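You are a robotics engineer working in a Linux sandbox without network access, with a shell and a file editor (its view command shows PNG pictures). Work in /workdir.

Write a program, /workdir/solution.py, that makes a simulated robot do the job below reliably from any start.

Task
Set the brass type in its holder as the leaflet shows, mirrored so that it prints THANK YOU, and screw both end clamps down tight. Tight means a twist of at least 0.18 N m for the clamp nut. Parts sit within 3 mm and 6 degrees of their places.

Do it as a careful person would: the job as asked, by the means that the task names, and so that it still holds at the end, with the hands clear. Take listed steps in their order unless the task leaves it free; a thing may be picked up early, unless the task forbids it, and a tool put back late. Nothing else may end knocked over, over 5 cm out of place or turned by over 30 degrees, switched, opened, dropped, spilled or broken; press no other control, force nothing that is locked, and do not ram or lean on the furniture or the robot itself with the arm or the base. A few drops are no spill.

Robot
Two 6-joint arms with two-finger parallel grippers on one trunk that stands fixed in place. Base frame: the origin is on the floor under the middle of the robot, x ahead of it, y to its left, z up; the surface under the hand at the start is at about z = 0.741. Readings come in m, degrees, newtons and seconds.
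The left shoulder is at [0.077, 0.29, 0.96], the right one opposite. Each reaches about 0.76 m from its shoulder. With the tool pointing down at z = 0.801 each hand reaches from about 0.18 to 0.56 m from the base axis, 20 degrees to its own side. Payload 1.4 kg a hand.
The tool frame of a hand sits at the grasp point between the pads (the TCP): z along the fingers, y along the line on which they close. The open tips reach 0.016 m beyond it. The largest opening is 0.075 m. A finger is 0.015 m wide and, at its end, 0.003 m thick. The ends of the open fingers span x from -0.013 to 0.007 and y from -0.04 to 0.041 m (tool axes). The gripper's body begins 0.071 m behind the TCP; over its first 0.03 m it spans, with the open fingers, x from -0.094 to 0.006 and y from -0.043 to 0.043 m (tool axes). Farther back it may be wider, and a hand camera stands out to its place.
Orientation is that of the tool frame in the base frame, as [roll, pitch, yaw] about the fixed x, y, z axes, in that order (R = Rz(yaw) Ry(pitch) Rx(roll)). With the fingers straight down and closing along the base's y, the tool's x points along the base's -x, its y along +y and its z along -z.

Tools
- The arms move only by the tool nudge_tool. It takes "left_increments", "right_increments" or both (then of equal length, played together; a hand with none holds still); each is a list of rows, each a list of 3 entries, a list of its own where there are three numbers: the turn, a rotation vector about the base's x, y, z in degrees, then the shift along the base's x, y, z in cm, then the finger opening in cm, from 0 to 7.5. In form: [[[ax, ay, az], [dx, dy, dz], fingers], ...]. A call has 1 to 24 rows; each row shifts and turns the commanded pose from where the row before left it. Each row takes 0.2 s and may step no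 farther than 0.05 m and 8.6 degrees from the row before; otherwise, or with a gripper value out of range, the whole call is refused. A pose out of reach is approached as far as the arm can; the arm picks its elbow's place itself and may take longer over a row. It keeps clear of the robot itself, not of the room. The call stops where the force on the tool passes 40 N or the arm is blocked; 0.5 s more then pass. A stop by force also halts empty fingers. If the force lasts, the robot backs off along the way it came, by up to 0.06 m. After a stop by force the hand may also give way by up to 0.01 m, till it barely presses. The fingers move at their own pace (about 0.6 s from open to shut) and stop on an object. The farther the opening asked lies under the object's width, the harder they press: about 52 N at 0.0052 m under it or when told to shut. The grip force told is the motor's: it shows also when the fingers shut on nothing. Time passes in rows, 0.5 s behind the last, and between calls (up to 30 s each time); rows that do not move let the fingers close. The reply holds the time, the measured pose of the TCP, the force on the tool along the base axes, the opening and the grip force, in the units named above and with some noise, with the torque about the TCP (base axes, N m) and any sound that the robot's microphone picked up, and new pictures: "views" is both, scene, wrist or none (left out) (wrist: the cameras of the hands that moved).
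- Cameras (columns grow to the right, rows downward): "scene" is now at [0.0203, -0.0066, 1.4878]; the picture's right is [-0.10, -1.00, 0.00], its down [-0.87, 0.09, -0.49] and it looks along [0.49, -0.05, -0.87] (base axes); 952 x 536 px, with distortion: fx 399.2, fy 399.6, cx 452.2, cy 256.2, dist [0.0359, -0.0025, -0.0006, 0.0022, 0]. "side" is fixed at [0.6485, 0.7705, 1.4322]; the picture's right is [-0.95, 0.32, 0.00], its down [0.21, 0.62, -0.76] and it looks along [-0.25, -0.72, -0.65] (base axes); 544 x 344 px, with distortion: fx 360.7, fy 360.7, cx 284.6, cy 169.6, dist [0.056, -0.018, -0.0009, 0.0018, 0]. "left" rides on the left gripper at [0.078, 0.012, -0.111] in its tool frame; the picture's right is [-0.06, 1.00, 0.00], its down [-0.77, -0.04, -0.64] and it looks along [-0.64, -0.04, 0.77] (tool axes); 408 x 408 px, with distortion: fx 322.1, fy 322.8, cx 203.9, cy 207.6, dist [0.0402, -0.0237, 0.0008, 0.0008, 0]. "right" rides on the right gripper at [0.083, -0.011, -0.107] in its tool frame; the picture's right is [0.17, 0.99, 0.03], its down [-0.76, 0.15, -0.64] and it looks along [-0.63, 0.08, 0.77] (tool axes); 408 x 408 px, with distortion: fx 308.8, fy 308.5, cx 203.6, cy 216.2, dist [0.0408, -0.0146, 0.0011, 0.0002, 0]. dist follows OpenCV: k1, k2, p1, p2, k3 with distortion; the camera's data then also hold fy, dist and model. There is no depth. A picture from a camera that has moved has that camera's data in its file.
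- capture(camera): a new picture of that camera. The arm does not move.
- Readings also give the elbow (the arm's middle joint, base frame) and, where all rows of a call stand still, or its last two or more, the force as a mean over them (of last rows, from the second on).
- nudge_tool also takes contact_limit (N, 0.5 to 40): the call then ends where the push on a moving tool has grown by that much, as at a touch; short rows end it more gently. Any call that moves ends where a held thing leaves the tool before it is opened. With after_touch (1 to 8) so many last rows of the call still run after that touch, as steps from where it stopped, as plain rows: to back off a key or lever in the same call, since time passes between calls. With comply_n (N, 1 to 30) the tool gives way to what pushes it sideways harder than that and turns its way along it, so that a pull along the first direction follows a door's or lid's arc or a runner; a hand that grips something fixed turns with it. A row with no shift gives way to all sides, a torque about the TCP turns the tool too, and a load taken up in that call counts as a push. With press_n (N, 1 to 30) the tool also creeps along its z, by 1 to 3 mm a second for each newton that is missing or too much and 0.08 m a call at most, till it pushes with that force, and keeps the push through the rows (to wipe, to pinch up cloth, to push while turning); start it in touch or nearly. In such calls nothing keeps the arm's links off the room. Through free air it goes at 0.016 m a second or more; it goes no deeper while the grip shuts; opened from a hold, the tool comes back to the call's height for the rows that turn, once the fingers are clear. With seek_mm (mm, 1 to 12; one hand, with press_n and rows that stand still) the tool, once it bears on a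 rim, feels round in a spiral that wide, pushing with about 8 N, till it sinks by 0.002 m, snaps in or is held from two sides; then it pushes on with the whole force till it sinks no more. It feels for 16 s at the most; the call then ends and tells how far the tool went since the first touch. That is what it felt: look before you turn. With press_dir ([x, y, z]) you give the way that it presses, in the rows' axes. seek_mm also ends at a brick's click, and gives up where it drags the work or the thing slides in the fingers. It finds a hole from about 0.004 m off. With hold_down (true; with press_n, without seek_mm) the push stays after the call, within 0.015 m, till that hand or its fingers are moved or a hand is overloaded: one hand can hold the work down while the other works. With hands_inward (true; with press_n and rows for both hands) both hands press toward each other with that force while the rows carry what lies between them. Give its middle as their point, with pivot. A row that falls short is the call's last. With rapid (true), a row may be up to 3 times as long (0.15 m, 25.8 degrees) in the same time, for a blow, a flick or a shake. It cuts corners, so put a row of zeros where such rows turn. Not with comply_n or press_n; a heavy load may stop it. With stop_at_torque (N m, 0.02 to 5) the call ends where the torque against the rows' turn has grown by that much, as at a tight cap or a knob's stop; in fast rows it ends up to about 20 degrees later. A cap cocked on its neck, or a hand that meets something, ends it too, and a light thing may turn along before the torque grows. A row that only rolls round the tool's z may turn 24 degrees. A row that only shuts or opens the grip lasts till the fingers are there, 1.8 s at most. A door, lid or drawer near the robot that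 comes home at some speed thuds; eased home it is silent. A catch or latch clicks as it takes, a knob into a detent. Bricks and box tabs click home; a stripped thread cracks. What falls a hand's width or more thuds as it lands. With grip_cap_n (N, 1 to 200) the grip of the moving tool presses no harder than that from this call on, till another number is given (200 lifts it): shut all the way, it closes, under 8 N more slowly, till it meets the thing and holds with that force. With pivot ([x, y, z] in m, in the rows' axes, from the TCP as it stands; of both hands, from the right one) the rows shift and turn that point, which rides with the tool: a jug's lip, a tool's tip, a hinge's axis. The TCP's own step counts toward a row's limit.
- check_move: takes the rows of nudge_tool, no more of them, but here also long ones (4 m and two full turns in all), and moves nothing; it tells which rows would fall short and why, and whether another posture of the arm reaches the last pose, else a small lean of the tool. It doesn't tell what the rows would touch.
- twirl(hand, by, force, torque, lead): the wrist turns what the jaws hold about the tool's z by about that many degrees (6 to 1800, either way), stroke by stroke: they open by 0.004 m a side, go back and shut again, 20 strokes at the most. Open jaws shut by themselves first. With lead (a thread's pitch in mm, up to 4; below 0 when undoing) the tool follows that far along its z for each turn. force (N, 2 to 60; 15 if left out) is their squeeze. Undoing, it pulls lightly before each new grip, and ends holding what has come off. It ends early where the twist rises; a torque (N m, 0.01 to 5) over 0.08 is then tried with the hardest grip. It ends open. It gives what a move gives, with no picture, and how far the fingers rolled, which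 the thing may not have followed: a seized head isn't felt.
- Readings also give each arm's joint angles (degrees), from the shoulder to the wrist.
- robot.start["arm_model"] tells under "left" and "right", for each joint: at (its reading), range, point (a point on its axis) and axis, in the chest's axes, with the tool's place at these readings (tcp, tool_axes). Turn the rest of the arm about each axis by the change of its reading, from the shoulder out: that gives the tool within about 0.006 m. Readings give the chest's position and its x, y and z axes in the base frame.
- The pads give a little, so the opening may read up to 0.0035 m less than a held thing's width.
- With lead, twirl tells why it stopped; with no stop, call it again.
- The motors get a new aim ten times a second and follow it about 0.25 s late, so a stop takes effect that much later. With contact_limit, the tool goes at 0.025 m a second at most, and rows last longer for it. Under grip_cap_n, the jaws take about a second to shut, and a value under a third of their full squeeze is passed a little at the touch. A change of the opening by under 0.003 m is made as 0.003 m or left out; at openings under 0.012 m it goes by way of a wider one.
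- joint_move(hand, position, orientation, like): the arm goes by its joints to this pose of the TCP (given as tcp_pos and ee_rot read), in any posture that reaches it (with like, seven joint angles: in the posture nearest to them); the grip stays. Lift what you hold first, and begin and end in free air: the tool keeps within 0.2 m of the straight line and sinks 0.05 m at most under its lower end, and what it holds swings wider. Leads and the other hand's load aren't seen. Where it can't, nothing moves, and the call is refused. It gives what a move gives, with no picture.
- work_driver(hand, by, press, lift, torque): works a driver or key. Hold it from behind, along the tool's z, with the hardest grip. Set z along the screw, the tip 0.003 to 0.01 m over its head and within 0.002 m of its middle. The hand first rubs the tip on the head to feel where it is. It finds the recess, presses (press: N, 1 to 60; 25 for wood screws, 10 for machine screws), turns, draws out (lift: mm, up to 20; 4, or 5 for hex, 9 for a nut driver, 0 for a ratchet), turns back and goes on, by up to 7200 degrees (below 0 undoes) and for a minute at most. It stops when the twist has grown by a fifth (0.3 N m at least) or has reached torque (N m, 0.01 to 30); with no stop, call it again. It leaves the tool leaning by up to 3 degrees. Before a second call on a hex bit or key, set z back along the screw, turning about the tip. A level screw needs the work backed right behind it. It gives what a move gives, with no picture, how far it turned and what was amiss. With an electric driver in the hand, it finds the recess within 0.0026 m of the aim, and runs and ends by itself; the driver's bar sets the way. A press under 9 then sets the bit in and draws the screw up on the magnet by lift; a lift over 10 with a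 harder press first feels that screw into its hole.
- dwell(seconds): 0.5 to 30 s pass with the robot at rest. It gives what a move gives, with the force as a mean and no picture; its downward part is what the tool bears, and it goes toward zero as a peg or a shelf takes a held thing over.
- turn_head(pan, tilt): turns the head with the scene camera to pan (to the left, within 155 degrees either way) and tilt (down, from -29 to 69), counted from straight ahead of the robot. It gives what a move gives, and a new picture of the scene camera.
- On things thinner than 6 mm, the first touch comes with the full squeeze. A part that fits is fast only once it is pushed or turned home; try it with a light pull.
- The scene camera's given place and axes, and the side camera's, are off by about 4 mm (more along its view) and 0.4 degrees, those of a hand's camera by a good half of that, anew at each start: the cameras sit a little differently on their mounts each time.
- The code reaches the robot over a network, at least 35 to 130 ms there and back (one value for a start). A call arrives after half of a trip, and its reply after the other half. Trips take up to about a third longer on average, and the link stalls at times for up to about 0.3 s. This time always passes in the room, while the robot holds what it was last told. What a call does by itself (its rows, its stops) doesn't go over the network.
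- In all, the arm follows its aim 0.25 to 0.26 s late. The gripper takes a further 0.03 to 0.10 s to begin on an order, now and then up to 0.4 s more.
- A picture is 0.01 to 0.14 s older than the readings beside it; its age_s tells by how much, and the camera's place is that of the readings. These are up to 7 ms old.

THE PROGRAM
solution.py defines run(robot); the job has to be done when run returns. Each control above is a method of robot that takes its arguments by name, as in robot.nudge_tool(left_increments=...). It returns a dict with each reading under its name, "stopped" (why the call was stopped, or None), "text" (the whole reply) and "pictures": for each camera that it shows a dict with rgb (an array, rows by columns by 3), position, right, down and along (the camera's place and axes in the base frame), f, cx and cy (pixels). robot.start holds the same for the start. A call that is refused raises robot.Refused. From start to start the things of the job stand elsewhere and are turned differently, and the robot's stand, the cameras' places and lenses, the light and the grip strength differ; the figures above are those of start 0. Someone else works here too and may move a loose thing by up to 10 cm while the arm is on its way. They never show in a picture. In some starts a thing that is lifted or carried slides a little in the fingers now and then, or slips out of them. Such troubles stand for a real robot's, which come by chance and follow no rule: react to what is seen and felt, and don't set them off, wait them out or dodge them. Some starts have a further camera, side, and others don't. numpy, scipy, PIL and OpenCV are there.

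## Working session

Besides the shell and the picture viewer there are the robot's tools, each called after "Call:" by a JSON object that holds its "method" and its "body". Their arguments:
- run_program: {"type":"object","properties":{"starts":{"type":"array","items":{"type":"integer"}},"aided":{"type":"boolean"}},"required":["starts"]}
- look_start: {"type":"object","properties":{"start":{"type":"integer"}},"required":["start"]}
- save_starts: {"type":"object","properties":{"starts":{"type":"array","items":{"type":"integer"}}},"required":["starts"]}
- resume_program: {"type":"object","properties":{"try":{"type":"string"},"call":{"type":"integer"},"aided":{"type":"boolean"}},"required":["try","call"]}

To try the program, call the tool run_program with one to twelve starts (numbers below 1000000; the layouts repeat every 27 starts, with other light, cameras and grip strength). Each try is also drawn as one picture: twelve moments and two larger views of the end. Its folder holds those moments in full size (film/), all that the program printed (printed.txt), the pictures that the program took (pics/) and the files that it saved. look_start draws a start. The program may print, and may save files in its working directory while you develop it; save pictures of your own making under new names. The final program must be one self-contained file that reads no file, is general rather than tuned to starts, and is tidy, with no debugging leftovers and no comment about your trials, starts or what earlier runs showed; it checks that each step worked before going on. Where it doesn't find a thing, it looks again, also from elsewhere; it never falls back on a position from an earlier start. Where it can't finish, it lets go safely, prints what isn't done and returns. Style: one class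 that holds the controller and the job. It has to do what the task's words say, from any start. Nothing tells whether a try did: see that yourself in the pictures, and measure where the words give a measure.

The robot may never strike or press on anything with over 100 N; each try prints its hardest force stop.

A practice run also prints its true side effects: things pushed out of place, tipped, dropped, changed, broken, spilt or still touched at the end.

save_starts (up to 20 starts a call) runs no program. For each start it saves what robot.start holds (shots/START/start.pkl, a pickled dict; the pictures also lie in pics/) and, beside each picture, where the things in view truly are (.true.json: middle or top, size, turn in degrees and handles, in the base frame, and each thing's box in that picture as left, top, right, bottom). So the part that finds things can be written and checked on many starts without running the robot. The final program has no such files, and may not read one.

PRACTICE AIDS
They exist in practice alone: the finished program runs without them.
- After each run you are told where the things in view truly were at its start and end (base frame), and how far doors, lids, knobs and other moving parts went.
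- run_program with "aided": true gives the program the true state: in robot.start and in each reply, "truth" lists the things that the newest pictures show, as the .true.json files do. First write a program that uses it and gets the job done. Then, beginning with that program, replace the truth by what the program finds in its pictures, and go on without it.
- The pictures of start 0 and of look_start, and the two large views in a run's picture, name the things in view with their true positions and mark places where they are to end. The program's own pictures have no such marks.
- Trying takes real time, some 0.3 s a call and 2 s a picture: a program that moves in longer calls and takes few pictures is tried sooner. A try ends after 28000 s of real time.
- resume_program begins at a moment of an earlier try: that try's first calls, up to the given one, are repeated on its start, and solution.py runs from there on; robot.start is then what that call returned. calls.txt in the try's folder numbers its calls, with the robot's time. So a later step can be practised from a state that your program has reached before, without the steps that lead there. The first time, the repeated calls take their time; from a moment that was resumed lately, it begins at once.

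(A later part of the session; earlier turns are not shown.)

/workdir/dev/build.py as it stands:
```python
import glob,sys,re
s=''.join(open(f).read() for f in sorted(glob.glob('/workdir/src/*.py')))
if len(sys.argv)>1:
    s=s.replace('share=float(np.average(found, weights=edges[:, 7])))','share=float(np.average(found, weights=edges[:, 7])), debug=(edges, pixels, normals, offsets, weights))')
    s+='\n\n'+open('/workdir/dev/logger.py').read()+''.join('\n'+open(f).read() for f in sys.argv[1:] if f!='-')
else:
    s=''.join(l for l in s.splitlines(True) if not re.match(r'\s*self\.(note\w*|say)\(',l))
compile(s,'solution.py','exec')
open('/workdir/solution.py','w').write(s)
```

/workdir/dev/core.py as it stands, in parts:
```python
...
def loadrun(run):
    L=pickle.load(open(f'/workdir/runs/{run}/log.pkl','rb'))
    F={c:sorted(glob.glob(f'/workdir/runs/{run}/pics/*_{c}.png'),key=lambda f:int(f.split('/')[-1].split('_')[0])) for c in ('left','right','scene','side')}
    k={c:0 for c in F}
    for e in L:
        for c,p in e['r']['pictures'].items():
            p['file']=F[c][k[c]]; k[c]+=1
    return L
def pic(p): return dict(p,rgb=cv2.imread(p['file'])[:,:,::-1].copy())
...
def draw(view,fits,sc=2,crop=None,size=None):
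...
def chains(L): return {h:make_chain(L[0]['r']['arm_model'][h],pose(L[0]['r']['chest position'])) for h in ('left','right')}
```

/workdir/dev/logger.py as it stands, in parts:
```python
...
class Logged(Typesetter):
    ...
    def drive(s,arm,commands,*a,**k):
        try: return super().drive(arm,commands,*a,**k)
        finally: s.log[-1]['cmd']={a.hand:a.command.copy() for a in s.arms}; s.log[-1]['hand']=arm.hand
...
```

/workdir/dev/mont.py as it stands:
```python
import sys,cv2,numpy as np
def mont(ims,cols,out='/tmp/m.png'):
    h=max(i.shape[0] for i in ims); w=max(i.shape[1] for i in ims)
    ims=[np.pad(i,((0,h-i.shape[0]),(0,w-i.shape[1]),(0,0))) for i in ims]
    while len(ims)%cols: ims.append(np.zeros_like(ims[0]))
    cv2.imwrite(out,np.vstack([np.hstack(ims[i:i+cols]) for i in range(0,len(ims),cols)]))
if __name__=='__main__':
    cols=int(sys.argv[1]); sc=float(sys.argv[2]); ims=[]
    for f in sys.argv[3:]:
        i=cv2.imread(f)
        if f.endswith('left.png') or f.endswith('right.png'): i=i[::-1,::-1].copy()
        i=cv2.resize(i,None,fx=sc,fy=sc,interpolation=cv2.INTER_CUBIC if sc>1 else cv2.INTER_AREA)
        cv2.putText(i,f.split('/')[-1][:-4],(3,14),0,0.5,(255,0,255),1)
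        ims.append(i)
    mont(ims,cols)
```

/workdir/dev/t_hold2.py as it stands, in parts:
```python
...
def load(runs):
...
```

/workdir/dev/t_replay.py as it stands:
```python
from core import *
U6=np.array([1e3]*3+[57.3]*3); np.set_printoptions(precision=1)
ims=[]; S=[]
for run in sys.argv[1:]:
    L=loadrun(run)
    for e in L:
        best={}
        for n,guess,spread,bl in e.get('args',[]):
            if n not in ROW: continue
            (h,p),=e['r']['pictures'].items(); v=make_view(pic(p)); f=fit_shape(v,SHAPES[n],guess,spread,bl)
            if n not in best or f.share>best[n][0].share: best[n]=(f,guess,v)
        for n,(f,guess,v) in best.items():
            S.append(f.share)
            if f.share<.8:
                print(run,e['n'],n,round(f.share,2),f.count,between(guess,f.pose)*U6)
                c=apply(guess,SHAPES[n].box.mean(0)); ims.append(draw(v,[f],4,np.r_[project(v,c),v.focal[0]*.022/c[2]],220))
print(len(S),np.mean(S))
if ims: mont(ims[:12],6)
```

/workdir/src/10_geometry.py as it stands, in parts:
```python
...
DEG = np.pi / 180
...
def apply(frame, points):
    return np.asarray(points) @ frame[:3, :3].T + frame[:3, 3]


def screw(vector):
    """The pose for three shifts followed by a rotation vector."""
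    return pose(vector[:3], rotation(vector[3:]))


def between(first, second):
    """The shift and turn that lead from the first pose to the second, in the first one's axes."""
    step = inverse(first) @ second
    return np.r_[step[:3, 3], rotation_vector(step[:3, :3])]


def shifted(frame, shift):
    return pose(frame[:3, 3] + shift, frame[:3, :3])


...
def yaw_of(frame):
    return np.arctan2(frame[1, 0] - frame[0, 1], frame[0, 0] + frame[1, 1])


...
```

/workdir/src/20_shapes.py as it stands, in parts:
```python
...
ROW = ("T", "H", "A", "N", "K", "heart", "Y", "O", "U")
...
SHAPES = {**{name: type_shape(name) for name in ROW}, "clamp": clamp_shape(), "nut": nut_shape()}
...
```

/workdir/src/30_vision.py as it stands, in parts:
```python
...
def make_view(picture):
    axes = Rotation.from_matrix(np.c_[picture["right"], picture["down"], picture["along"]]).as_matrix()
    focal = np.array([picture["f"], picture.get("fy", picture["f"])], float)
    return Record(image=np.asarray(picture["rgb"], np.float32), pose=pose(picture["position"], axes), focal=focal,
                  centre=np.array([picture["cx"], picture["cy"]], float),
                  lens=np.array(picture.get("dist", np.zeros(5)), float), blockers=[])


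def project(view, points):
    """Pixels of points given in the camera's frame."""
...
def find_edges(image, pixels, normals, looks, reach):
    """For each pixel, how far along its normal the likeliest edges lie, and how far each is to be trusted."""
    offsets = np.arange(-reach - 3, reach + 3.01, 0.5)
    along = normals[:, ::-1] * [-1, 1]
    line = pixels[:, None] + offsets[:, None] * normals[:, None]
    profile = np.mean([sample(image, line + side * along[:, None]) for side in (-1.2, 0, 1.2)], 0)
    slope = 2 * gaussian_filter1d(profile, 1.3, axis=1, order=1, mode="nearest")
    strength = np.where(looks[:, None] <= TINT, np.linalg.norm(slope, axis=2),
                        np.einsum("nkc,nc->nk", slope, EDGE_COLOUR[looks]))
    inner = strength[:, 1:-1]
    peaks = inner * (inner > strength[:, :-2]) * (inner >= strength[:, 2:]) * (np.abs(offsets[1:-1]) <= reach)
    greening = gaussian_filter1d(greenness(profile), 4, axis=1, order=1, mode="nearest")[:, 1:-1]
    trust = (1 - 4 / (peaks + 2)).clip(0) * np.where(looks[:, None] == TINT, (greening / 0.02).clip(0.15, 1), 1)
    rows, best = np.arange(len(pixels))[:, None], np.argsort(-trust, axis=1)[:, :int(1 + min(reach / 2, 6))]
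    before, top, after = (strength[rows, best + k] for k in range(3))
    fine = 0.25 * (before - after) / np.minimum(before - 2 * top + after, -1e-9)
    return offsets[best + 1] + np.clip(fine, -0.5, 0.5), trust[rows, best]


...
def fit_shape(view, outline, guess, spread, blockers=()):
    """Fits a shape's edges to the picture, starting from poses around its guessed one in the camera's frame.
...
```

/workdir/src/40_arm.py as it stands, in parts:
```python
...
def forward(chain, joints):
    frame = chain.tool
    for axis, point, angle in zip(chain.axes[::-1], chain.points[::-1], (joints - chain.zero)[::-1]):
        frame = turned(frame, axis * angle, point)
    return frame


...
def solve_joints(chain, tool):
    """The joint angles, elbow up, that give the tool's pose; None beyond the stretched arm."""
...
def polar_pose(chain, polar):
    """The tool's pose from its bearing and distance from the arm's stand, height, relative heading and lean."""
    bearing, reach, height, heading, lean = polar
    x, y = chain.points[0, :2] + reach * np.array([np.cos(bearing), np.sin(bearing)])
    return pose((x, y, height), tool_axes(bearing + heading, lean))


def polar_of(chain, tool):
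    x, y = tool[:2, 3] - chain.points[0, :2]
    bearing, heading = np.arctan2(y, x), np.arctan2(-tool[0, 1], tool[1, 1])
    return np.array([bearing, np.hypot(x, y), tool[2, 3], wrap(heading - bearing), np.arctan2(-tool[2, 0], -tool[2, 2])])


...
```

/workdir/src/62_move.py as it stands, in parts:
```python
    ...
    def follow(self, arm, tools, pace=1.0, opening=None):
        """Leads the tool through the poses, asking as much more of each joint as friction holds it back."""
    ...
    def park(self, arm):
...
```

```bash
cd /workdir && cat dev/core.py && ls runs && cd dev && python3 t_replay.py 013_start2 && cat ../runs/013_start2/notes.txt | head -150
```

```text
import glob as _g
for _f in sorted(_g.glob('/workdir/src/[1-5]*.py')): exec(compile(open(_f).read().replace('share=float(np.average(found, weights=edges[:, 7])))','share=float(np.average(found, weights=edges[:, 7])), debug=(edges, pixels, normals, offsets, weights))'),_f,'exec'))
import pickle,json,glob,time,sys
from mont import mont
np.set_printoptions(precision=4,suppress=True,linewidth=170)
def loadrun(run):
    L=pickle.load(open(f'/workdir/runs/{run}/log.pkl','rb'))
    F={c:sorted(glob.glob(f'/workdir/runs/{run}/pics/*_{c}.png'),key=lambda f:int(f.split('/')[-1].split('_')[0])) for c in ('left','right','scene','side')}
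    k={c:0 for c in F}
    for e in L:
        for c,p in e['r']['pictures'].items():
            p['file']=F[c][k[c]]; k[c]+=1
    return L
def pic(p): return dict(p,rgb=cv2.imread(p['file'])[:,:,::-1].copy())
def read_pose(r,h): return pose(r[h+'_tcp_pos'],Rotation.from_euler('xyz',r[h+'_ee_rot'],degrees=True).as_matrix())
def tname(t):
    n=t['name']; return 'nut' if 'nut' in n else 'clamp' if 'clamp' in n else 'heart' if 'heart' in n else n.split()[1].upper() if 'letter' in n else None
def tpose(t,z):
    P=upright([*t['centre'][:2],z],t['yaw']*DEG)
    return P@pose((CLAMP_NOSE-CLAMP_TAIL)/2*EX) if tname(t)=='clamp' else P
def draw(view,fits,sc=2,crop=None,size=None):
    i=cv2.resize(view.image[:,:,::-1].clip(0,255).astype(np.uint8),None,fx=sc,fy=sc,interpolation=cv2.INTER_CUBIC)
    for f in fits:
        if not f.count: continue
        e=f.debug[0]; px=project(view,apply(f.pose,e[:,:3])); w=f.debug[4]
        for u,k in zip(px,w): cv2.circle(i,tuple(np.round(((u+.5)*sc-.5)*16).astype(int)),14,(255,0,255) if k>.2 else (255,255,0),-1,cv2.LINE_AA,4)
    if crop is not None:
        u=((crop[:2]+.5)*sc).astype(int); r=int(crop[2]*sc); i=np.pad(i,((400,400),(400,400),(0,0)))[u[1]+400-r:u[1]+400+r,u[0]+400-r:u[0]+400+r]
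    if size: i=cv2.resize(i,(size,size),interpolation=cv2.INTER_AREA)
    return i[::-1,::-1].copy()
def jac(ch,q):
    T=forward(ch,q); return np.transpose([mismatch(T,forward(ch,q+1e-6*u))/1e-6 for u in np.eye(6)])
def chains(L): return {h:make_chain(L[0]['r']['arm_model'][h],pose(L[0]['r']['chest position'])) for h in ('left','right')}
002_start1
004_start0
005_start0
005_start2
006_start0
006_start12
006_start19
006_start2
008_start0
008_start2
009_start0
010_start0
011_start0
011_start12
012_start0
012_start12
012_start19
012_start5
013_start2
013_start2 26 T 0.49 75 [ 2.4 -2.7  5.   2.5 -2.7 -6.3]
013_start2 30 heart 0.52 98 [-1.8  0.9  5.5  3.3  3.4  0.6]
013_start2 32 heart 0.57 98 [ 1.5  0.3 -2.3 -0.6  2.2  2.6]
013_start2 36 K 0.49 103 [ 7.9  1.9 -3.3 -0.5  2.4  2.5]
013_start2 54 O 0.25 117 [ 0.6  6.5  4.2 -6.2 -1.9  0.3]
013_start2 58 Y 0.39 80 [  4.3   1.2   2.2   0.    0.2 -22. ]
013_start2 60 Y 0.52 96 [-0.1 -1.9 -2.3  2.5  4.6  2.8]
013_start2 69 H 0.43 104 [ 6.9  8.8  6.4 -4.7  0.7  1.9]
16 0.680669083078334
[3]     fit holder 0.97 331 [-1.  -1.  -1.3  1.1  0.1 -1.8]
[4]     mount 0.99 [ 0.3  0.9  0.7  0.1 -0.1 -0.1]
[6]     mount 0.95 [-0.   0.   0.   0.  -0.1  0. ]
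[6]     fit holder 0.97 277 [ 2.5  6.1  4.  -1.1 -0.5  1.7]
[8]     mount 0.96 [ 0.  -0.  -0.1  0.1 -0.1 -0. ]
[8]     fit holder 0.97 133 [ 0.  -0.2 -0.3 -0.2  0.  -0. ]
[10]     mount 1.0 [-0. -0. -0. -0. -0.  0.]
[10]     fit holder 0.98 213 [ 1.4 -0.   0.  -0.2 -0.2 -0. ]
[13]     mount 1.0 [-1.7  2.   0.9 -0.  -0.   0. ]
[15]     mount 1.0 [ 0. -0. -0. -0.  0. -0.]
[15]     fit holder 0.99 306 [-5.6 10.2  5.5  1.6  1.6 -0.5]
[17]     mount 0.98 [-0. -0. -0. -0.  0. -0.]
[17]     fit holder 0.96 147 [ 0.5  0.7  0.1 -0.1 -0.2  0. ]
[19]     mount 1.0 [-0.  0. -0.  0. -0. -0.]
[19]     fit holder 0.99 219 [-1.9 -1.2  0.8 -0.   0.3 -0. ]
[24]     mount 0.99 [ 0. -0.  0. -0. -0. -0.]
[24]     fit holder 0.99 216 [ 0.4 -1.9  0.3  0.3  0.3  0.2]
[24]    recognise [422. -22.] [('A', 1.04, 0.86)]
[24]     fit recognise A 0.86 99 [0. 0. 0. 0. 0. 0.]
[26]     mount 0.98 [ 0.  0. -0. -0.  0. -0.]
[26]     fit holder 1.00 117 [ 1.2 -1.7 -0.7 -0.2 -0.2 -0.1]
[26]    recognise [326. -42.] [('T', 1.02, 0.49)]
[28]     mount 1.0 [ 0. -0.  0. -0. -0. -0.]
[28]     fit holder 0.99 129 [-0.1 -0.1 -0.3  0.2 -0.4 -0.2]
[28]    recognise [326. -42.] [('T', 1.02, 0.88)]
[28]     fit recognise T 0.88 91 [0. 0. 0. 0. 0. 0.]
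[30]     fit holder 1.00 58 [-0.5  1.7 -1.6 -0.6  0.2 -0.1]
[30]    recognise [ 554. -144.] [('heart', 1.06, 0.52)]
[32]     fit holder 0.93 264 [ 0.6  0.9  1.2 -0.   0.2  0.2]
[32]    recognise [ 554. -144.] [('heart', 1.02, 0.57)]
[34]    recognise [ 624. -170.] [('U', 1.01, 0.93)]
[34]     fit recognise U 0.93 99 [0. 0. 0. 0. 0. 0.]
[36]     fit holder 0.99 91 [ 1.1 -2.2 -0.6  0.  -0.2 -0.1]
[36]    recognise [ 434. -252.] [('K', 1.05, 0.49)]
[38]     fit holder 0.92 75 [ 1.1 -0.2 -0.8 -0.2 -0.1  0.1]
[38]    recognise [ 434. -252.] [('K', 0.98, 0.94)]
[38]     fit recognise K 0.94 103 [0. 0. 0. 0. 0. 0.]
[40]     fit holder 0.98 40 [-1.8  0.4 -2.3 -0.4  0.3  0.1]
[40]    recognise [ 524. -280.] [('nut', 0.67, 0.98)]
[40]     fit recognise nut 0.98 48 [0. 0. 0. 0. 0. 0.]
[42]     fit holder 0.95 63 [ 0.6 -1.7 -0.8  0.3  0.  -0.1]
[42]    recognise [ 342. -286.] []
[44]     fit holder 0.98 39 [ 1.4 -0.7 -1.6  0.1 -0.2  0.1]
[44]    recognise [ 342. -286.] [('clamp', 0.9, 0.97)]
[44]     fit recognise clamp 0.97 108 [0. 0. 0. 0. 0. 0.]
[46]    recognise [ 606. -330.] [('N', 1.01, 0.93)]
[46]     fit recognise N 0.93 111 [0. 0. 0. 0. 0. 0.]
[48]    recognise [ 602. -394.] [('nut', 0.83, 1.0)]
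[48]     fit recognise nut 1.00 48 [0. 0. 0. 0. 0. 0.]
[50]    recognise [ 742. -578.] []
[54]     mount 0.98 [ 0.  0.  0.  0. -0.  0.]
[54]     fit holder 0.98 62 [-2.8 -1.5 -1.1  0.   0.4 -0. ]
[54]    recognise [332.   6.] [('O', 1.05, 0.25), ('O', 1.05, 0.23)]
[56]     mount 0.98 [ 0. -0.  0.  0. -0.  0.]
[56]     fit holder 0.94 131 [-0.  -0.6  0.1  0.4  0.3  0.4]
[56]    recognise [332.   6.] [('O', 1.04, 0.9), ('O', 1.04, 0.82)]
[56]     fit recognise O 0.90 117 [0. 0. 0. 0. 0. 0.]
[58]     mount 0.98 [-0.  0.  0. -0. -0.  0.]
[58]     fit holder 0.98 157 [ 0.1 -0.9  0.4 -0.1 -0.  -0.2]
[58]    recognise [402.  52.] [('Y', 1.05, 0.39)]
[60]     fit holder 0.99 189 [ 0.6  0.2  0.8 -0.1 -0.   0.2]
[60]    recognise [402.  52.] [('Y', 1.04, 0.52)]
[62]    recognise [578.  68.] [('H', 0.97, 0.88)]
[62]     fit recognise H 0.88 104 [0. 0. 0. 0. 0. 0.]
[64]    recognise [500. 286.] [('clamp', 0.94, 0.95)]
[64]     fit recognise clamp 0.95 108 [0. 0. 0. 0. 0. 0.]
[69]    recognise [604.  -6.] [('H', 1.01, 0.43)]
[71]     fit holder 0.90 91 [-1.1  1.5 -0.3 -0.1  0.5  0.2]
[71]    recognise [604.  -6.] [('H', 1.0, 0.92)]
[71]     fit recognise H 0.92 104 [0. 0. 0. 0. 0. 0.]
[75] MOVE clamp right 180.0 15.0 0.0 True 0.46
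[78]     fit track clamp 0.96 84 [-2.8  1.  -1.4  0.2  0.1  0.2]
[80]     fit track clamp 0.95 85 [-1.4  0.1 -2.   0.3 -0.5 -0. ]
[82]     fit track clamp 0.95 84 [-1.7 -0.2 -1.5  0.2 -0.   0. ]
[82]   grasp error [-0.9  1.  -0.1 -0.2 -0.5 -0.2]
[83]   width 19.8 20.7
[85]     fit grip 0.98 49 [-1.   0.1 -0.6  0.1 -0.7  0.2]
[89]     fit grip 0.92 48 [-0.9 -0.  -0.9  0.1  0.7  0.1]
[89]     fit holder 0.96 143 [-0.9  0.5 -0.2 -0.4  0.   0. ]
[89]   above [ 0.3 -3.1 27.6 -0.4  0.6  0.3]
[91]     fit grip 0.96 48 [-0.4 -0.  -0.4  0.1  0.3  0.1]
[91]     fit holder 0.93 129 [ 0.2  0.7 -0.3 -0.4 -0.1 -0.2]
[91]   hover [ 0.4 -2.4 19.7 -0.3  0.2  0.3]
[94]   settled True [ 0.1 -0.2 19.6  0.3  0.  -0. ]
[95]   sunk [ 0.7 -1.6 17.3 -0.2 -0.2  0. ]
[96]   glided [ 0.1 -0.4 14.5  0.1 -0.3 -0.1]
[97]     fit grip 0.96 48 [-0.3 -0.  -0.3  0.   0.2  0. ]
[97]     fit holder 0.94 100 [ 0.2  0.7 -0.9 -0.3  0.2 -0.2]
[97]   seen [-0.5 -0.8 14.7  0.1 -0.1  0.1]
[99]     fit grip 0.96 48 [ 0.  -0.   0.1  0.  -0.1  0.1]
[99]     fit holder 0.94 103 [-0.8 -0.2  1.2 -0.3  0.   0.1]
[99]   hover [ 1.4 -2.6 18.2 -0.6 -0.2  0. ]
[109]   settled False [ 0.4 -1.5 20.6 -0.7  0.6 -0.2]
[110]   sunk [ 1.3 -4.3 17.5 -1.4  0.5 -0.2]
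[111]   glided [ 1.6 -2.1 14.5 -0.4 -0.3 -0. ]
[112]     fit grip 0.94 48 [ 0.   0.  -0.   0.   0.1  0.1]
[112]     fit holder 0.94 101 [-0.1  0.5 -1.  -0.4  0.1 -0. ]
[112]   seen [ 1.5 -2.5 15.  -0.4 -0.2  0.1]
[114]     fit grip 0.92 48 [-0.  -0.   0.   0.  -0.1  0.1]
[114]     fit holder 0.94 102 [-0.   0.1  1.2 -0.3 -0.1 -0.1]
[114]   hover [ 1.5 -2.8 17.9 -0.4 -0.4  0.1]
[119]   settled True [ 0.2 -0.1 20.  -0.2  0.4 -0.5]
[120]   sunk [ 0.5 -2.3 17.5 -0.9  0.4 -0.4]
[121]   glided [ 0.7 -0.7 14.5 -0.3  0.  -0.4]
[122]     fit grip 0.96 48 [-0.  -0.  -0.1  0.   0.1  0. ]
[122]     fit holder 0.92 108 [-0.   0.1 -0.3 -0.2  0.3 -0. ]
[122]   seen [ 0.5 -0.8 14.8 -0.2  0.1 -0.4]
[124]     fit grip 0.56 50 [ 1.2  0.1 -1.4 -0.   3.9  0. ]
[124]     fit holder 0.95 123 [ 0.1  0.3  1.5 -0.2 -0.   0.1]
[124]   hover [ 2.3 -5.  16.4 -0.7 -0.6  0.4]
[131]   settled True [ 0.2  0.2 20.3  0.2 -0.4  0.2]
[132]   sunk [-0.7  0.9 17.6  0.2 -0.2  0.2]
[133]   glided [-1.1  1.8 14.1  0.6  0.   0.1]
[134]     fit grip 0.96 48 [ 0.1  0.   0.1  0.  -0.1  0. ]
[134]     fit holder 0.93 114 [-0.2  0.4 -0.6 -0.3  0.3 -0.2]
[134]   seen [-1.1  1.6 14.7  0.6 -0.1  0.2]
[136]     fit grip 0.96 48 [-0. -0. -0.  0.  0.  0.]
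[136]     fit holder 0.94 104 [-0.5 -0.1  1.2 -0.1 -0.1  0. ]
[136]   hover [ 3.  -3.2 16.3 -0.6 -0.2 -0.5]
[146]   settled False [ 0.6 -3.9 17.8 -0.4 -0.2  0.6]
[147]   sunk [ 0.5 -4.1 16.2 -0.8 -0.3  0.6]
[148]   glided [-1.  -1.  14.2 -0.1  0.1 -0.2]
[149]     fit grip 0.94 48 [ 0.  -0.   0.1 -0.  -0.2  0. ]
[149]     fit holder 0.93 105 [-0.4  0.4 -0.5 -0.3  0.4 -0.1]
[149]   seen [-0.9 -1.2 14.8 -0.1 -0.1 -0.1]
```

```bash
cd /workdir/dev && cat > t_dbg.py <<'E'
from core import *
U6=np.array([1e3]*3+[57.3]*3); np.set_printoptions(precision=1)
L=loadrun('013_start2'); ims=[]
for k in (26,30,36,54,58,69):
    e=L[k]
    n,guess,spread,bl=[a for a in e['args'] if a[0] in ROW][0]
    (h,p),=e['r']['pictures'].items(); v=make_view(pic(p))
    c=apply(guess,SHAPES[n].box.mean(0))
    for sp in (spread*1e-4,spread/9,spread):
        f=fit_shape(v,SHAPES[n],guess,sp,bl)
        print(k,n,round(f.share,2),f.count,between(guess,f.pose)*U6, round(f.debug[4].sum(),1))
        ims.append(draw(v,[f],4,np.r_[project(v,c),v.focal[0]*.022/c[2]],260))
mont(ims,6)
E
python3 t_dbg.py
```

```text
26 T 0.77 91 [ 0. -0.  0.  0.  0.  0.] 36.9
26 T 0.81 91 [-0.  -0.4 -0.3  0.1  0.8  0.5] 40.6
26 T 0.49 75 [ 2.4 -2.7  5.   2.5 -2.7 -6.3] 69.9
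30 heart 0.85 98 [-0. -0. -0.  0. -0.  0.] 42.6
30 heart 0.95 98 [ 0.8 -0.7 -1.6 -0.2  0.4  2.1] 51.1
30 heart 0.52 98 [-1.8  0.9  5.5  3.3  3.4  0.6] 33.4
36 K 0.92 88 [-0.  0.  0. -0. -0. -0.] 46.9
36 K 0.99 87 [-0.3  0.8 -1.2 -0.2  0.5  1.1] 51.3
36 K 0.49 103 [ 7.9  1.9 -3.3 -0.5  2.4  2.5] 32.3
54 O 0.77 102 [-0.  0.  0. -0. -0.  0.] 48.0
54 O 0.29 117 [ 0.6 -2.6  1.3  1.8  0.2 -0.8] 36.2
54 O 0.25 117 [ 0.6  6.5  4.2 -6.2 -1.9  0.3] 85.8
58 Y 0.8 96 [ 0. -0. -0.  0. -0.  0.] 41.3
58 Y 0.83 96 [ 0.5  0.2 -1.  -0.5 -0.9  0.9] 45.9
58 Y 0.39 80 [  4.3   1.2   2.2   0.    0.2 -22. ] 40.9
69 H 0.88 104 [ 0. -0.  0.  0.  0.  0.] 48.9
69 H 0.87 104 [ 0.5 -0.6 -0.6  0.5  0.3  1.4] 54.2
69 H 0.43 104 [ 6.9  8.8  6.4 -4.7  0.7  1.9] 39.8
```

View /tmp/m.png

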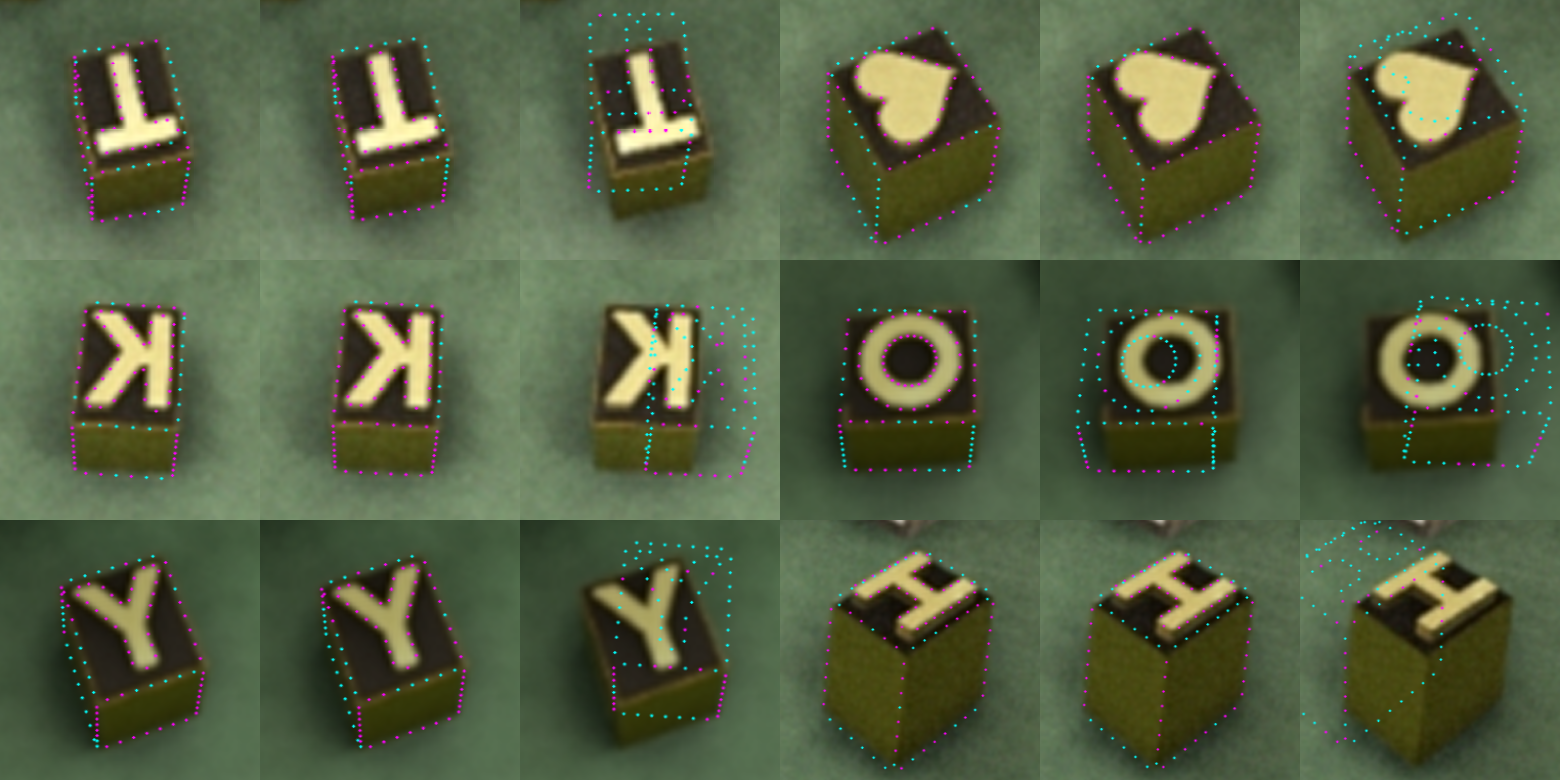

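```bash
cd /workdir && sed -i 's/peaks = inner \* (inner > strength/peaks = inner.clip(0) * (inner > strength/' src/30_vision.py && cd dev && python3 t_dbg.py && python3 t_replay.py 013_start2; python3 show.py 013_start2 4 2.2 82 85 91 97 crop=90
```

```text
26 T 0.77 91 [ 0. -0.  0.  0.  0.  0.] 36.9
26 T 0.81 91 [-0.  -0.4 -0.3  0.1  0.8  0.5] 40.6
26 T 0.75 91 [ 0.6 -1.7 -3.5  0.3 -1.7  4.2] 43.6
30 heart 0.85 98 [-0. -0. -0.  0. -0.  0.] 42.6
30 heart 0.95 98 [ 0.8 -0.7 -1.6 -0.2  0.4  2.1] 51.1
30 heart 0.97 98 [ 1.5 -1.1 -2.8 -0.3  0.6  2.8] 52.9
36 K 0.92 88 [-0.  0.  0. -0. -0. -0.] 46.9
36 K 0.99 87 [-0.3  0.8 -1.2 -0.2  0.5  1.1] 51.2
36 K 0.98 87 [-0.5  1.6 -3.2 -0.7  1.   1.5] 52.8
54 O 0.77 102 [-0.  0.  0. -0. -0.  0.] 48.0
54 O 0.96 102 [-0.7  0.5 -1.4  1.  -0.7  2.9] 63.2
54 O 0.97 102 [-1.1  0.4 -2.8  1.  -1.   3.8] 64.5
58 Y 0.8 96 [ 0. -0. -0.  0. -0.  0.] 41.3
58 Y 0.84 96 [ 0.5  0.2 -1.  -0.5 -0.9  0.9] 46.2
58 Y 0.93 96 [ 1.5  1.1 -3.8 -1.4 -2.3  0.5] 49.9
69 H 0.88 104 [ 0. -0.  0.  0.  0.  0.] 48.9
69 H 0.87 104 [ 0.5 -0.6 -0.6  0.5  0.3  1.4] 54.2
69 H 0.85 104 [ 1.1 -1.3 -1.3  0.6  0.4  1.2] 55.1
013_start2 26 T 0.75 91 [ 0.6 -1.7 -3.5  0.3 -1.7  4.2]
16 0.9056258950601325
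```

View /tmp/m.png

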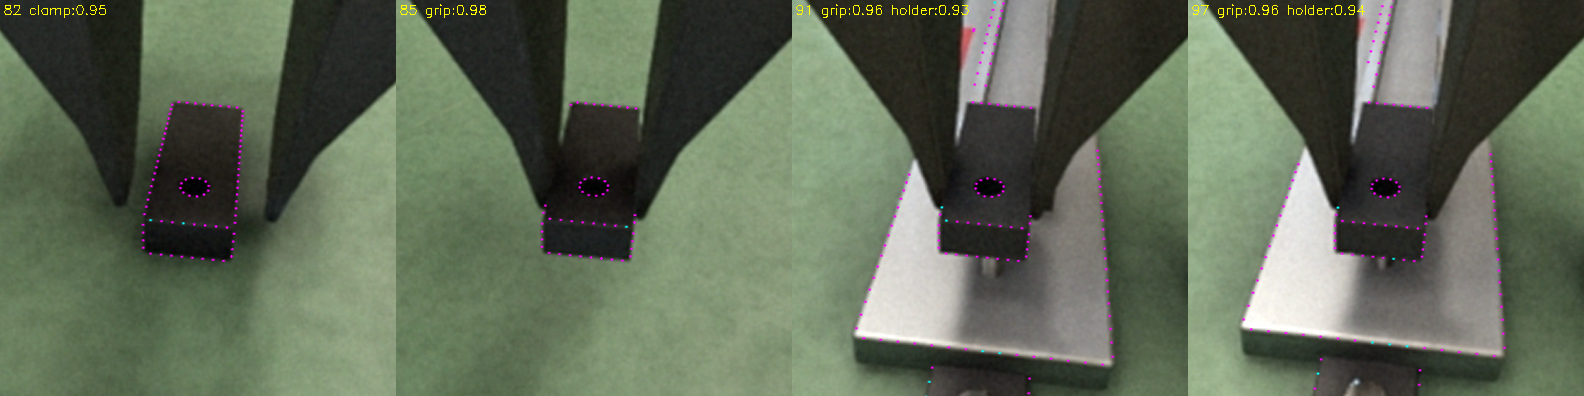

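```bash
cd /workdir && ls runs/013_start2 && python3 - <<'E'
import json,glob
for s in (0,2,12):
    f=sorted(glob.glob(f'shots/{s}/pics/*scene.true.json'))
    if not f: continue
    T=json.load(open(f[0]))
    T=T if isinstance(T,list) else T.get('things',T)
    for t in T:
        if s==2 or 'clamp' in t['name'] or 'holder' in t['name']: print(s,{k:v for k,v in t.items() if k!='box'})
E
cd dev; python3 - <<'E'
from core import *
L=loadrun('013_start2')
for k in (3,10,19,40,71,97): print(k,L[k]['holder'][:3,3],yaw_of(L[k]['holder'])/DEG)
E
```

```text
calls.txt
chart22.png
chart3.png
chart67.png
chart74.png
chart75.png
film
film.png
log.pkl
notes.txt
pics
printed.txt
solution.py
0 {'name': 'end clamp', 'centre': [0.339, -0.099, 0.746], 'size': [0.051, 0.021, 0.011], 'yaw': -20.0, 'tilt': 0, 'foot_top_z': [0.741, 0.752]}
0 {'name': 'end clamp', 'centre': [0.309, 0.184, 0.746], 'size': [0.051, 0.021, 0.011], 'yaw': -151.0, 'tilt': 0, 'foot_top_z': [0.741, 0.752]}
0 {'name': 'clamp nut', 'centre': [0.578, -0.199, 0.747], 'size': [0.026, 0.026, 0.012], 'yaw': 157.0, 'tilt': 0, 'foot_top_z': [0.741, 0.753]}
0 {'name': 'clamp nut', 'centre': [0.337, 0.075, 0.747], 'size': [0.026, 0.026, 0.012], 'yaw': -122.0, 'tilt': 0, 'foot_top_z': [0.741, 0.753]}
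2 {'name': 'letter t type', 'centre': [0.328, -0.044, 0.753], 'size': [0.016, 0.021, 0.023], 'yaw': 154.0, 'tilt': 0, 'foot_top_z': [0.741, 0.765]}
2 {'name': 'letter h type', 'centre': [0.581, 0.067, 0.753], 'size': [0.017, 0.021, 0.023], 'yaw': 82.0, 'tilt': 0, 'foot_top_z': [0.741, 0.765]}
2 {'name': 'letter a type', 'centre': [0.425, -0.025, 0.753], 'size': [0.018, 0.021, 0.023], 'yaw': -116.0, 'tilt': 0, 'foot_top_z': [0.741, 0.765]}
2 {'name': 'letter n type', 'centre': [0.61, -0.333, 0.753], 'size': [0.018, 0.021, 0.023], 'yaw': -32.0, 'tilt': 0, 'foot_top_z': [0.741, 0.765]}
2 {'name': 'letter k type', 'centre': [0.437, -0.252, 0.753], 'size': [0.016, 0.021, 0.023], 'yaw': -79.0, 'tilt': 0, 'foot_top_z': [0.741, 0.765]}
2 {'name': 'heart type', 'centre': [0.556, -0.146, 0.753], 'size': [0.021, 0.021, 0.023], 'yaw': 53.0, 'tilt': 0, 'foot_top_z': [0.741, 0.765]}
2 {'name': 'letter y type', 'centre': [0.403, 0.05, 0.753], 'size': [0.018, 0.021, 0.023], 'yaw': -108.0, 'tilt': 0, 'foot_top_z': [0.741, 0.765]}
2 {'name': 'letter o type', 'centre': [0.335, 0.004, 0.753], 'size': [0.019, 0.021, 0.023], 'yaw': 135.0, 'tilt': 0, 'foot_top_z': [0.741, 0.765]}
2 {'name': 'letter u type', 'centre': [0.625, -0.171, 0.753], 'size': [0.017, 0.021, 0.023], 'yaw': 36.0, 'tilt': 0, 'foot_top_z': [0.741, 0.765]}
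2 {'name': 'end clamp', 'centre': [0.348, -0.296, 0.747], 'size': [0.051, 0.021, 0.011], 'yaw': 103.0, 'tilt': 0, 'foot_top_z': [0.741, 0.752]}
2 {'name': 'end clamp', 'centre': [0.505, 0.29, 0.747], 'size': [0.051, 0.021, 0.011], 'yaw': 108.0, 'tilt': 0, 'foot_top_z': [0.741, 0.752]}
2 {'name': 'clamp nut', 'centre': [0.607, -0.396, 0.747], 'size': [0.026, 0.026, 0.012], 'yaw': 67.0, 'tilt': 0, 'foot_top_z': [0.741, 0.753]}
2 {'name': 'clamp nut', 'centre': [0.529, -0.283, 0.747], 'size': [0.026, 0.026, 0.012], 'yaw': -168.0, 'tilt': 0, 'foot_top_z': [0.741, 0.753]}
12 {'name': 'end clamp', 'centre': [0.505, -0.398, 0.742], 'size': [0.051, 0.021, 0.011], 'yaw': 85.0, 'tilt': 0, 'foot_top_z': [0.737, 0.748]}
12 {'name': 'end clamp', 'centre': [0.453, 0.083, 0.742], 'size': [0.051, 0.021, 0.011], 'yaw': -151.0, 'tilt': 0, 'foot_top_z': [0.737, 0.748]}
12 {'name': 'clamp nut', 'centre': [0.486, 0.373, 0.743], 'size': [0.026, 0.026, 0.012], 'yaw': 103.0, 'tilt': 0, 'foot_top_z': [0.737, 0.749]}
12 {'name': 'clamp nut', 'centre': [0.394, -0.21, 0.743], 'size': [0.026, 0.026, 0.012], 'yaw': 157.0, 'tilt': 0, 'foot_top_z': [0.737, 0.749]}
3 [ 0.4781 -0.0366  0.7518] -88.80980888953758
10 [ 0.4771 -0.0375  0.7518] -90.65138776079915
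19 [ 0.4786 -0.038   0.7523] -90.54783684906252
40 [ 0.478  -0.0386  0.7527] -90.40263249644698
71 [ 0.4779 -0.0385  0.7521] -90.42935111143366
97 [ 0.4781 -0.0385  0.7519] -90.42546386731829
```

```bash
cd /workdir && python3 - <<'E'
import json,glob,collections,numpy as np
D=collections.defaultdict(list)
for f in glob.glob('shots/*/pics/*scene.true.json'):
    T=json.load(open(f)); T=T if isinstance(T,list) else T.get('things',T)
    for t in T:
        if 'foot_top_z' in t: D[t['name']].append([t['foot_top_z'][1]-t['foot_top_z'][0],2*(t['centre'][2]-t['foot_top_z'][0]),*t['size']])
for k,v in D.items(): print(k,len(v),np.round(np.mean(v,0)*1e3,2),np.round(np.std(v,0)*1e3,2))
E
```

```text
letter t type 30 [23.2 23.4 16.  21.  23. ] [0.4  0.92 0.   0.   0.  ]
letter h type 30 [23.3 23.4 17.  21.  23. ] [0.46 0.92 0.   0.   0.  ]
letter a type 30 [23.3 23.4 18.  21.  23. ] [0.46 0.92 0.   0.   0.  ]
letter n type 30 [23.3 23.4 18.  21.  23. ] [0.46 0.92 0.   0.   0.  ]
letter k type 30 [23.3 23.4 16.  21.  23. ] [0.46 0.92 0.   0.   0.  ]
heart type 30 [23.2 23.4 21.  21.  23. ] [0.4  0.92 0.   0.   0.  ]
letter y type 30 [23.3 23.4 18.  21.  23. ] [0.46 0.92 0.   0.   0.  ]
letter o type 30 [23.3 23.4 19.  21.  23. ] [0.46 0.92 0.   0.   0.  ]
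letter u type 30 [23.3 23.4 17.  21.  23. ] [0.46 0.92 0.   0.   0.  ]
end clamp 60 [11.  10.8 51.  21.  11. ] [0.   0.98 0.   0.   0.  ]
clamp nut 60 [12. 12. 26. 26. 12.] [0. 0. 0. 0. 0.]
proof card 4 [213.  213.5 380.  163.  213. ] [0.   0.87 0.   0.   0.  ]
leaflet 1 [265. 266. 420. 193. 265.] [0. 0. 0. 0. 0.]
```

```bash
cd /workdir/dev && cat > t_lag.py <<'E'
from core import *
np.set_printoptions(precision=2)
L=loadrun(sys.argv[1]); a,b=int(sys.argv[2]),int(sys.argv[3]); C=chains(L)
last={}
for e in L:
    if 'cmd' in e:
        h=e['hand']; q=e['q'][h]; c=e['cmd'][h]
        if h in last and a<=e['n']<=b:
            T=forward(C[h],q)
            print(e['n'],h[0],len(e['kw'][h+'_increments']),'r%.2f'%polar_of(C[h],T)[1],'dq',' '.join('%6.2f'%x for x in (q-last[h])/DEG),'| lag',' '.join('%5.2f'%x for x in (c-q)/DEG))
    if 'q' in e: last=dict(e['q'])
E
python3 t_lag.py 013_start2 22 112
```

```text
23 r 19 r0.46 dq  72.29  43.62 -31.70 -13.81  -1.55   4.81 | lag  0.63  0.77 -0.38  0.20  0.11  0.45
25 r 8 r0.37 dq   7.14 -21.82  39.03 -17.32   0.64   0.84 | lag  0.42 -0.74  0.09 -0.17  0.27  0.02
27 r 10 r0.37 dq   4.41  -2.14   3.76  -1.62  -0.40 -40.85 | lag  0.46 -1.06  0.56 -0.37 -0.21 -0.31
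29 r 14 r0.52 dq -31.37  22.92 -41.12   3.31   0.60  40.18 | lag -0.48  0.82 -0.36  0.15  0.30  0.49
31 r 10 r0.52 dq  -0.30   2.16  -4.26   6.26 -10.54 -43.71 | lag -0.29  0.88 -0.45  0.31 -0.38 -0.42
33 r 11 r0.58 dq  -4.66 -10.14  26.89 -45.12  10.12  43.92 | lag -0.23 -1.30  0.78 -1.00  0.58  0.39
35 r 9 r0.38 dq  -5.56 -10.78  12.07  37.82   0.57  -0.62 | lag -0.35 -0.92  0.35  0.41  0.37 -0.05
37 r 10 r0.38 dq   4.33  -2.42   4.18  -1.13   0.02 -40.57 | lag  0.53 -1.12  0.61 -0.61  0.35 -0.20
39 r 11 r0.47 dq  -9.09  25.67 -46.36  20.16   0.38  40.61 | lag -0.45  0.75 -0.38  0.44  0.19  0.57
41 r 13 r0.29 dq   0.18 -41.78  71.18 -29.31  -0.48   0.46 | lag  0.55 -0.68  0.44 -0.45 -0.24  0.12
43 r 10 r0.29 dq   5.58  -2.21   3.16  -1.04  -0.16 -39.68 | lag  0.62 -0.72  0.66 -0.48 -0.03 -0.38
45 r 12 r0.55 dq -11.29  33.05 -51.97  -8.78   0.29  39.53 | lag -0.52  0.84 -0.41 -0.46  0.49  0.43
47 r 5 r0.55 dq  -6.77   1.05  -1.84   0.79   0.21   0.20 | lag -0.46  0.86 -0.46  0.15  0.33  0.18
49 r 10 r0.64 dq -12.35  14.55 -23.34  -3.71   0.13  -0.65 | lag -0.45  0.89 -0.41  0.49  0.15 -0.02
51 r 15 r0.30 dq -12.62 -52.21  40.86  51.60   0.41  -4.62 | lag -0.41 -0.79  0.45  0.30  0.36 -0.15
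53 l 19 r0.40 dq  81.11  30.10  -7.02 -23.09  -1.46   5.09 | lag  0.18  0.76 -0.55 -0.18 -0.09  0.28
55 l 10 r0.40 dq  -4.25  -2.49   4.88  -2.12   0.63  40.66 | lag -0.47 -0.87  0.17 -0.18  0.32  0.58
57 l 8 r0.42 dq  -7.29   8.08 -14.57   6.23   0.27 -40.49 | lag -0.20  0.68 -0.36  0.18  0.15 -0.23
59 l 10 r0.42 dq  -3.63  -2.61   5.09  -2.08  -0.41  40.96 | lag -0.40 -1.20  0.54 -0.59 -0.22  0.55
61 l 11 r0.57 dq  -8.00  -0.26   6.43 -46.90  -0.10 -40.68 | lag -0.24  0.96 -0.01  0.00 -0.38 -0.31
63 l 10 r0.44 dq -21.85   8.37 -21.57  53.72   0.60  -0.16 | lag -0.45  0.84 -0.55  0.27  0.06 -0.06
65 l 13 r0.30 dq -36.27 -40.17  25.03  14.95  -0.05  -3.97 | lag -0.25 -0.94  0.55  0.26  0.24 -0.32
68 r 22 r0.62 dq  63.50  44.10 -25.83 -60.38  -0.70   5.85 | lag  0.47  1.09 -0.71 -0.54  0.31  0.17
70 r 10 r0.59 dq  -5.54   1.90  -4.82  14.55 -29.67 -43.15 | lag -0.50  1.03 -1.21  1.00 -0.60 -0.49
72 r 21 r0.30 dq -57.92 -46.08  30.64  43.40  30.36  37.18 | lag -0.44 -0.87 -0.48  0.52  0.44  0.56
76 r 14 r0.29 dq  37.86  -3.36  44.93 -45.60  14.09  84.54 | lag  0.81  0.52  0.45 -0.45  0.67  0.71
77 r 7 r0.29 dq   0.21   5.76   3.17  -8.98  -0.00   0.19 | lag  0.72  0.41  0.66 -0.60  0.74  0.64
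79 r 7 r0.28 dq   0.29   4.49   2.06  -6.50   0.53   0.46 | lag  0.43  0.46  0.34 -0.40  0.40  0.14
81 r 2 r0.29 dq   0.03   0.02   0.57  -1.30   0.20   0.02 | lag  0.41  0.44  0.42 -0.34  0.62  0.12
83 r 2 r0.29 dq   0.00   0.02  -0.08   0.05  -0.00  -0.03 | lag  0.41  0.41  0.49 -0.39  0.62  0.14
84 r 10 r0.29 dq   0.01 -10.92  -5.03  16.24   0.04   0.02 | lag  0.33 -0.98 -0.57  0.29  0.58  0.06
87 r 14 r0.44 dq   4.60  13.65 -23.37  19.63 -10.34 -52.32 | lag  0.47  0.28 -0.27 -0.23 -0.42 -0.31
88 r 5 r0.44 dq   0.00   1.80   2.72  -4.73  -0.15  -0.16 | lag  0.46  0.57  0.34 -0.83 -0.32 -0.09
90 r 5 r0.44 dq   0.22   1.12  -0.12  -0.84   0.81   0.37 | lag  0.56  0.54 -0.51 -1.01  0.42  0.64
92 r 2 r0.44 dq   0.02  -0.09   0.14  -0.60   0.20   0.35 | lag  0.54  0.63 -0.65 -0.93  0.39  0.29
93 r 2 r0.45 dq   0.00   0.06  -0.08  -0.30   0.01   0.09 | lag  0.54  0.57 -0.57 -0.73  0.38  0.20
94 r 2 r0.44 dq   0.06  -0.04   0.11   0.18   0.13  -0.01 | lag  0.48  0.62 -0.68  0.39  0.26  0.21
95 r 3 r0.44 dq   0.00   0.39  -0.16   0.30   0.03  -0.04 | lag  0.47  0.76 -0.52  0.10  0.23  0.25
96 r 9 r0.44 dq   0.10   0.32   0.14  -0.75   0.21   0.17 | lag  0.37  2.19  1.22 -2.85 -0.06  0.10
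98 r 4 r0.44 dq  -0.19  -0.21  -0.66   1.63  -0.28  -0.16 | lag -0.43 -1.05 -0.55 -0.12 -0.32  0.16
100 r 2 r0.45 dq  -0.24  -0.06  -0.29  -0.24  -0.44  -0.26 | lag -0.19 -0.99 -0.60 -0.54 -0.16  0.41
101 r 2 r0.44 dq   0.00  -0.08   0.02   0.18  -0.14   0.13 | lag -0.19 -0.91 -0.62  0.25 -0.57  0.28
102 r 2 r0.45 dq   0.00   0.06  -0.45   0.23  -0.05   0.14 | lag -0.19 -0.97 -0.17 -0.92 -0.63  0.15
103 r 2 r0.44 dq   0.00  -0.02   1.13  -1.04  -0.13  -0.03 | lag -0.19 -0.95 -0.09 -0.31 -0.55  0.18
104 r 2 r0.44 dq   0.00  -0.01  -0.43   0.92   0.25   0.02 | lag -0.19 -0.94 -0.60 -0.03  0.31  0.16
105 r 2 r0.45 dq  -0.05  -0.01  -0.07  -0.55  -0.31   0.02 | lag -0.13 -0.93 -0.53 -0.60 -0.31  0.14
106 r 2 r0.44 dq   0.00   0.02  -0.08   0.36   0.00   0.03 | lag -0.13 -0.95 -0.45  0.11 -0.31  0.11
107 r 2 r0.45 dq  -0.00   0.01  -0.13  -0.41  -0.13  -0.06 | lag -0.13 -0.96 -0.32 -0.34 -0.18  0.17
108 r 2 r0.44 dq  -0.00  -0.06   0.03   0.44   0.18  -0.12 | lag -0.13 -0.90 -0.35  0.37  0.46  0.29
109 r 2 r0.44 dq   0.00   0.03  -0.08   0.51  -0.05   0.10 | lag -0.13 -0.93 -0.27 -0.05 -0.44  0.18
110 r 3 r0.44 dq   0.00   0.38   0.08   0.22  -0.03   0.04 | lag -0.13  0.70 -0.35 -0.27 -0.41  0.14
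111 r 10 r0.44 dq   0.31  -0.03   0.82  -1.55   1.02   0.01 | lag  0.63  2.20  1.19 -3.42  0.35  0.22
```

```bash
cd /workdir && cat > dev/e5.py <<'E'
class E5(Logged):
    def work(s):
        rng=np.random.default_rng(1); arm=s.arms[1]
        for a in s.arms: s.park(a)
        for reach,lean,hd in ((0.44,15,80),(0.54,29,-70)):
            base=polar_pose(arm.chain,(20*DEG,reach,0.86,hd*DEG,lean*DEG))
            s.follow(arm,[base])
            for rows in (6,12,23):
                for k in range(12):
                    q=solve_joints(arm.chain,shifted(base,rng.uniform(-1,1,3)*0.014)@screw(np.r_[0,0,0,rng.uniform(-1,1,3)*1.5*DEG]))
                    u=np.linspace(0,1,rows+1)[1:]; u=1-(1-u)**3*(1+3*u)
                    s.drive(arm,[arm.command+x*(q-arm.command) for x in u])
JOB=E5
E
python3 dev/build.py dev/e5.py
```

```text
(no output)
```

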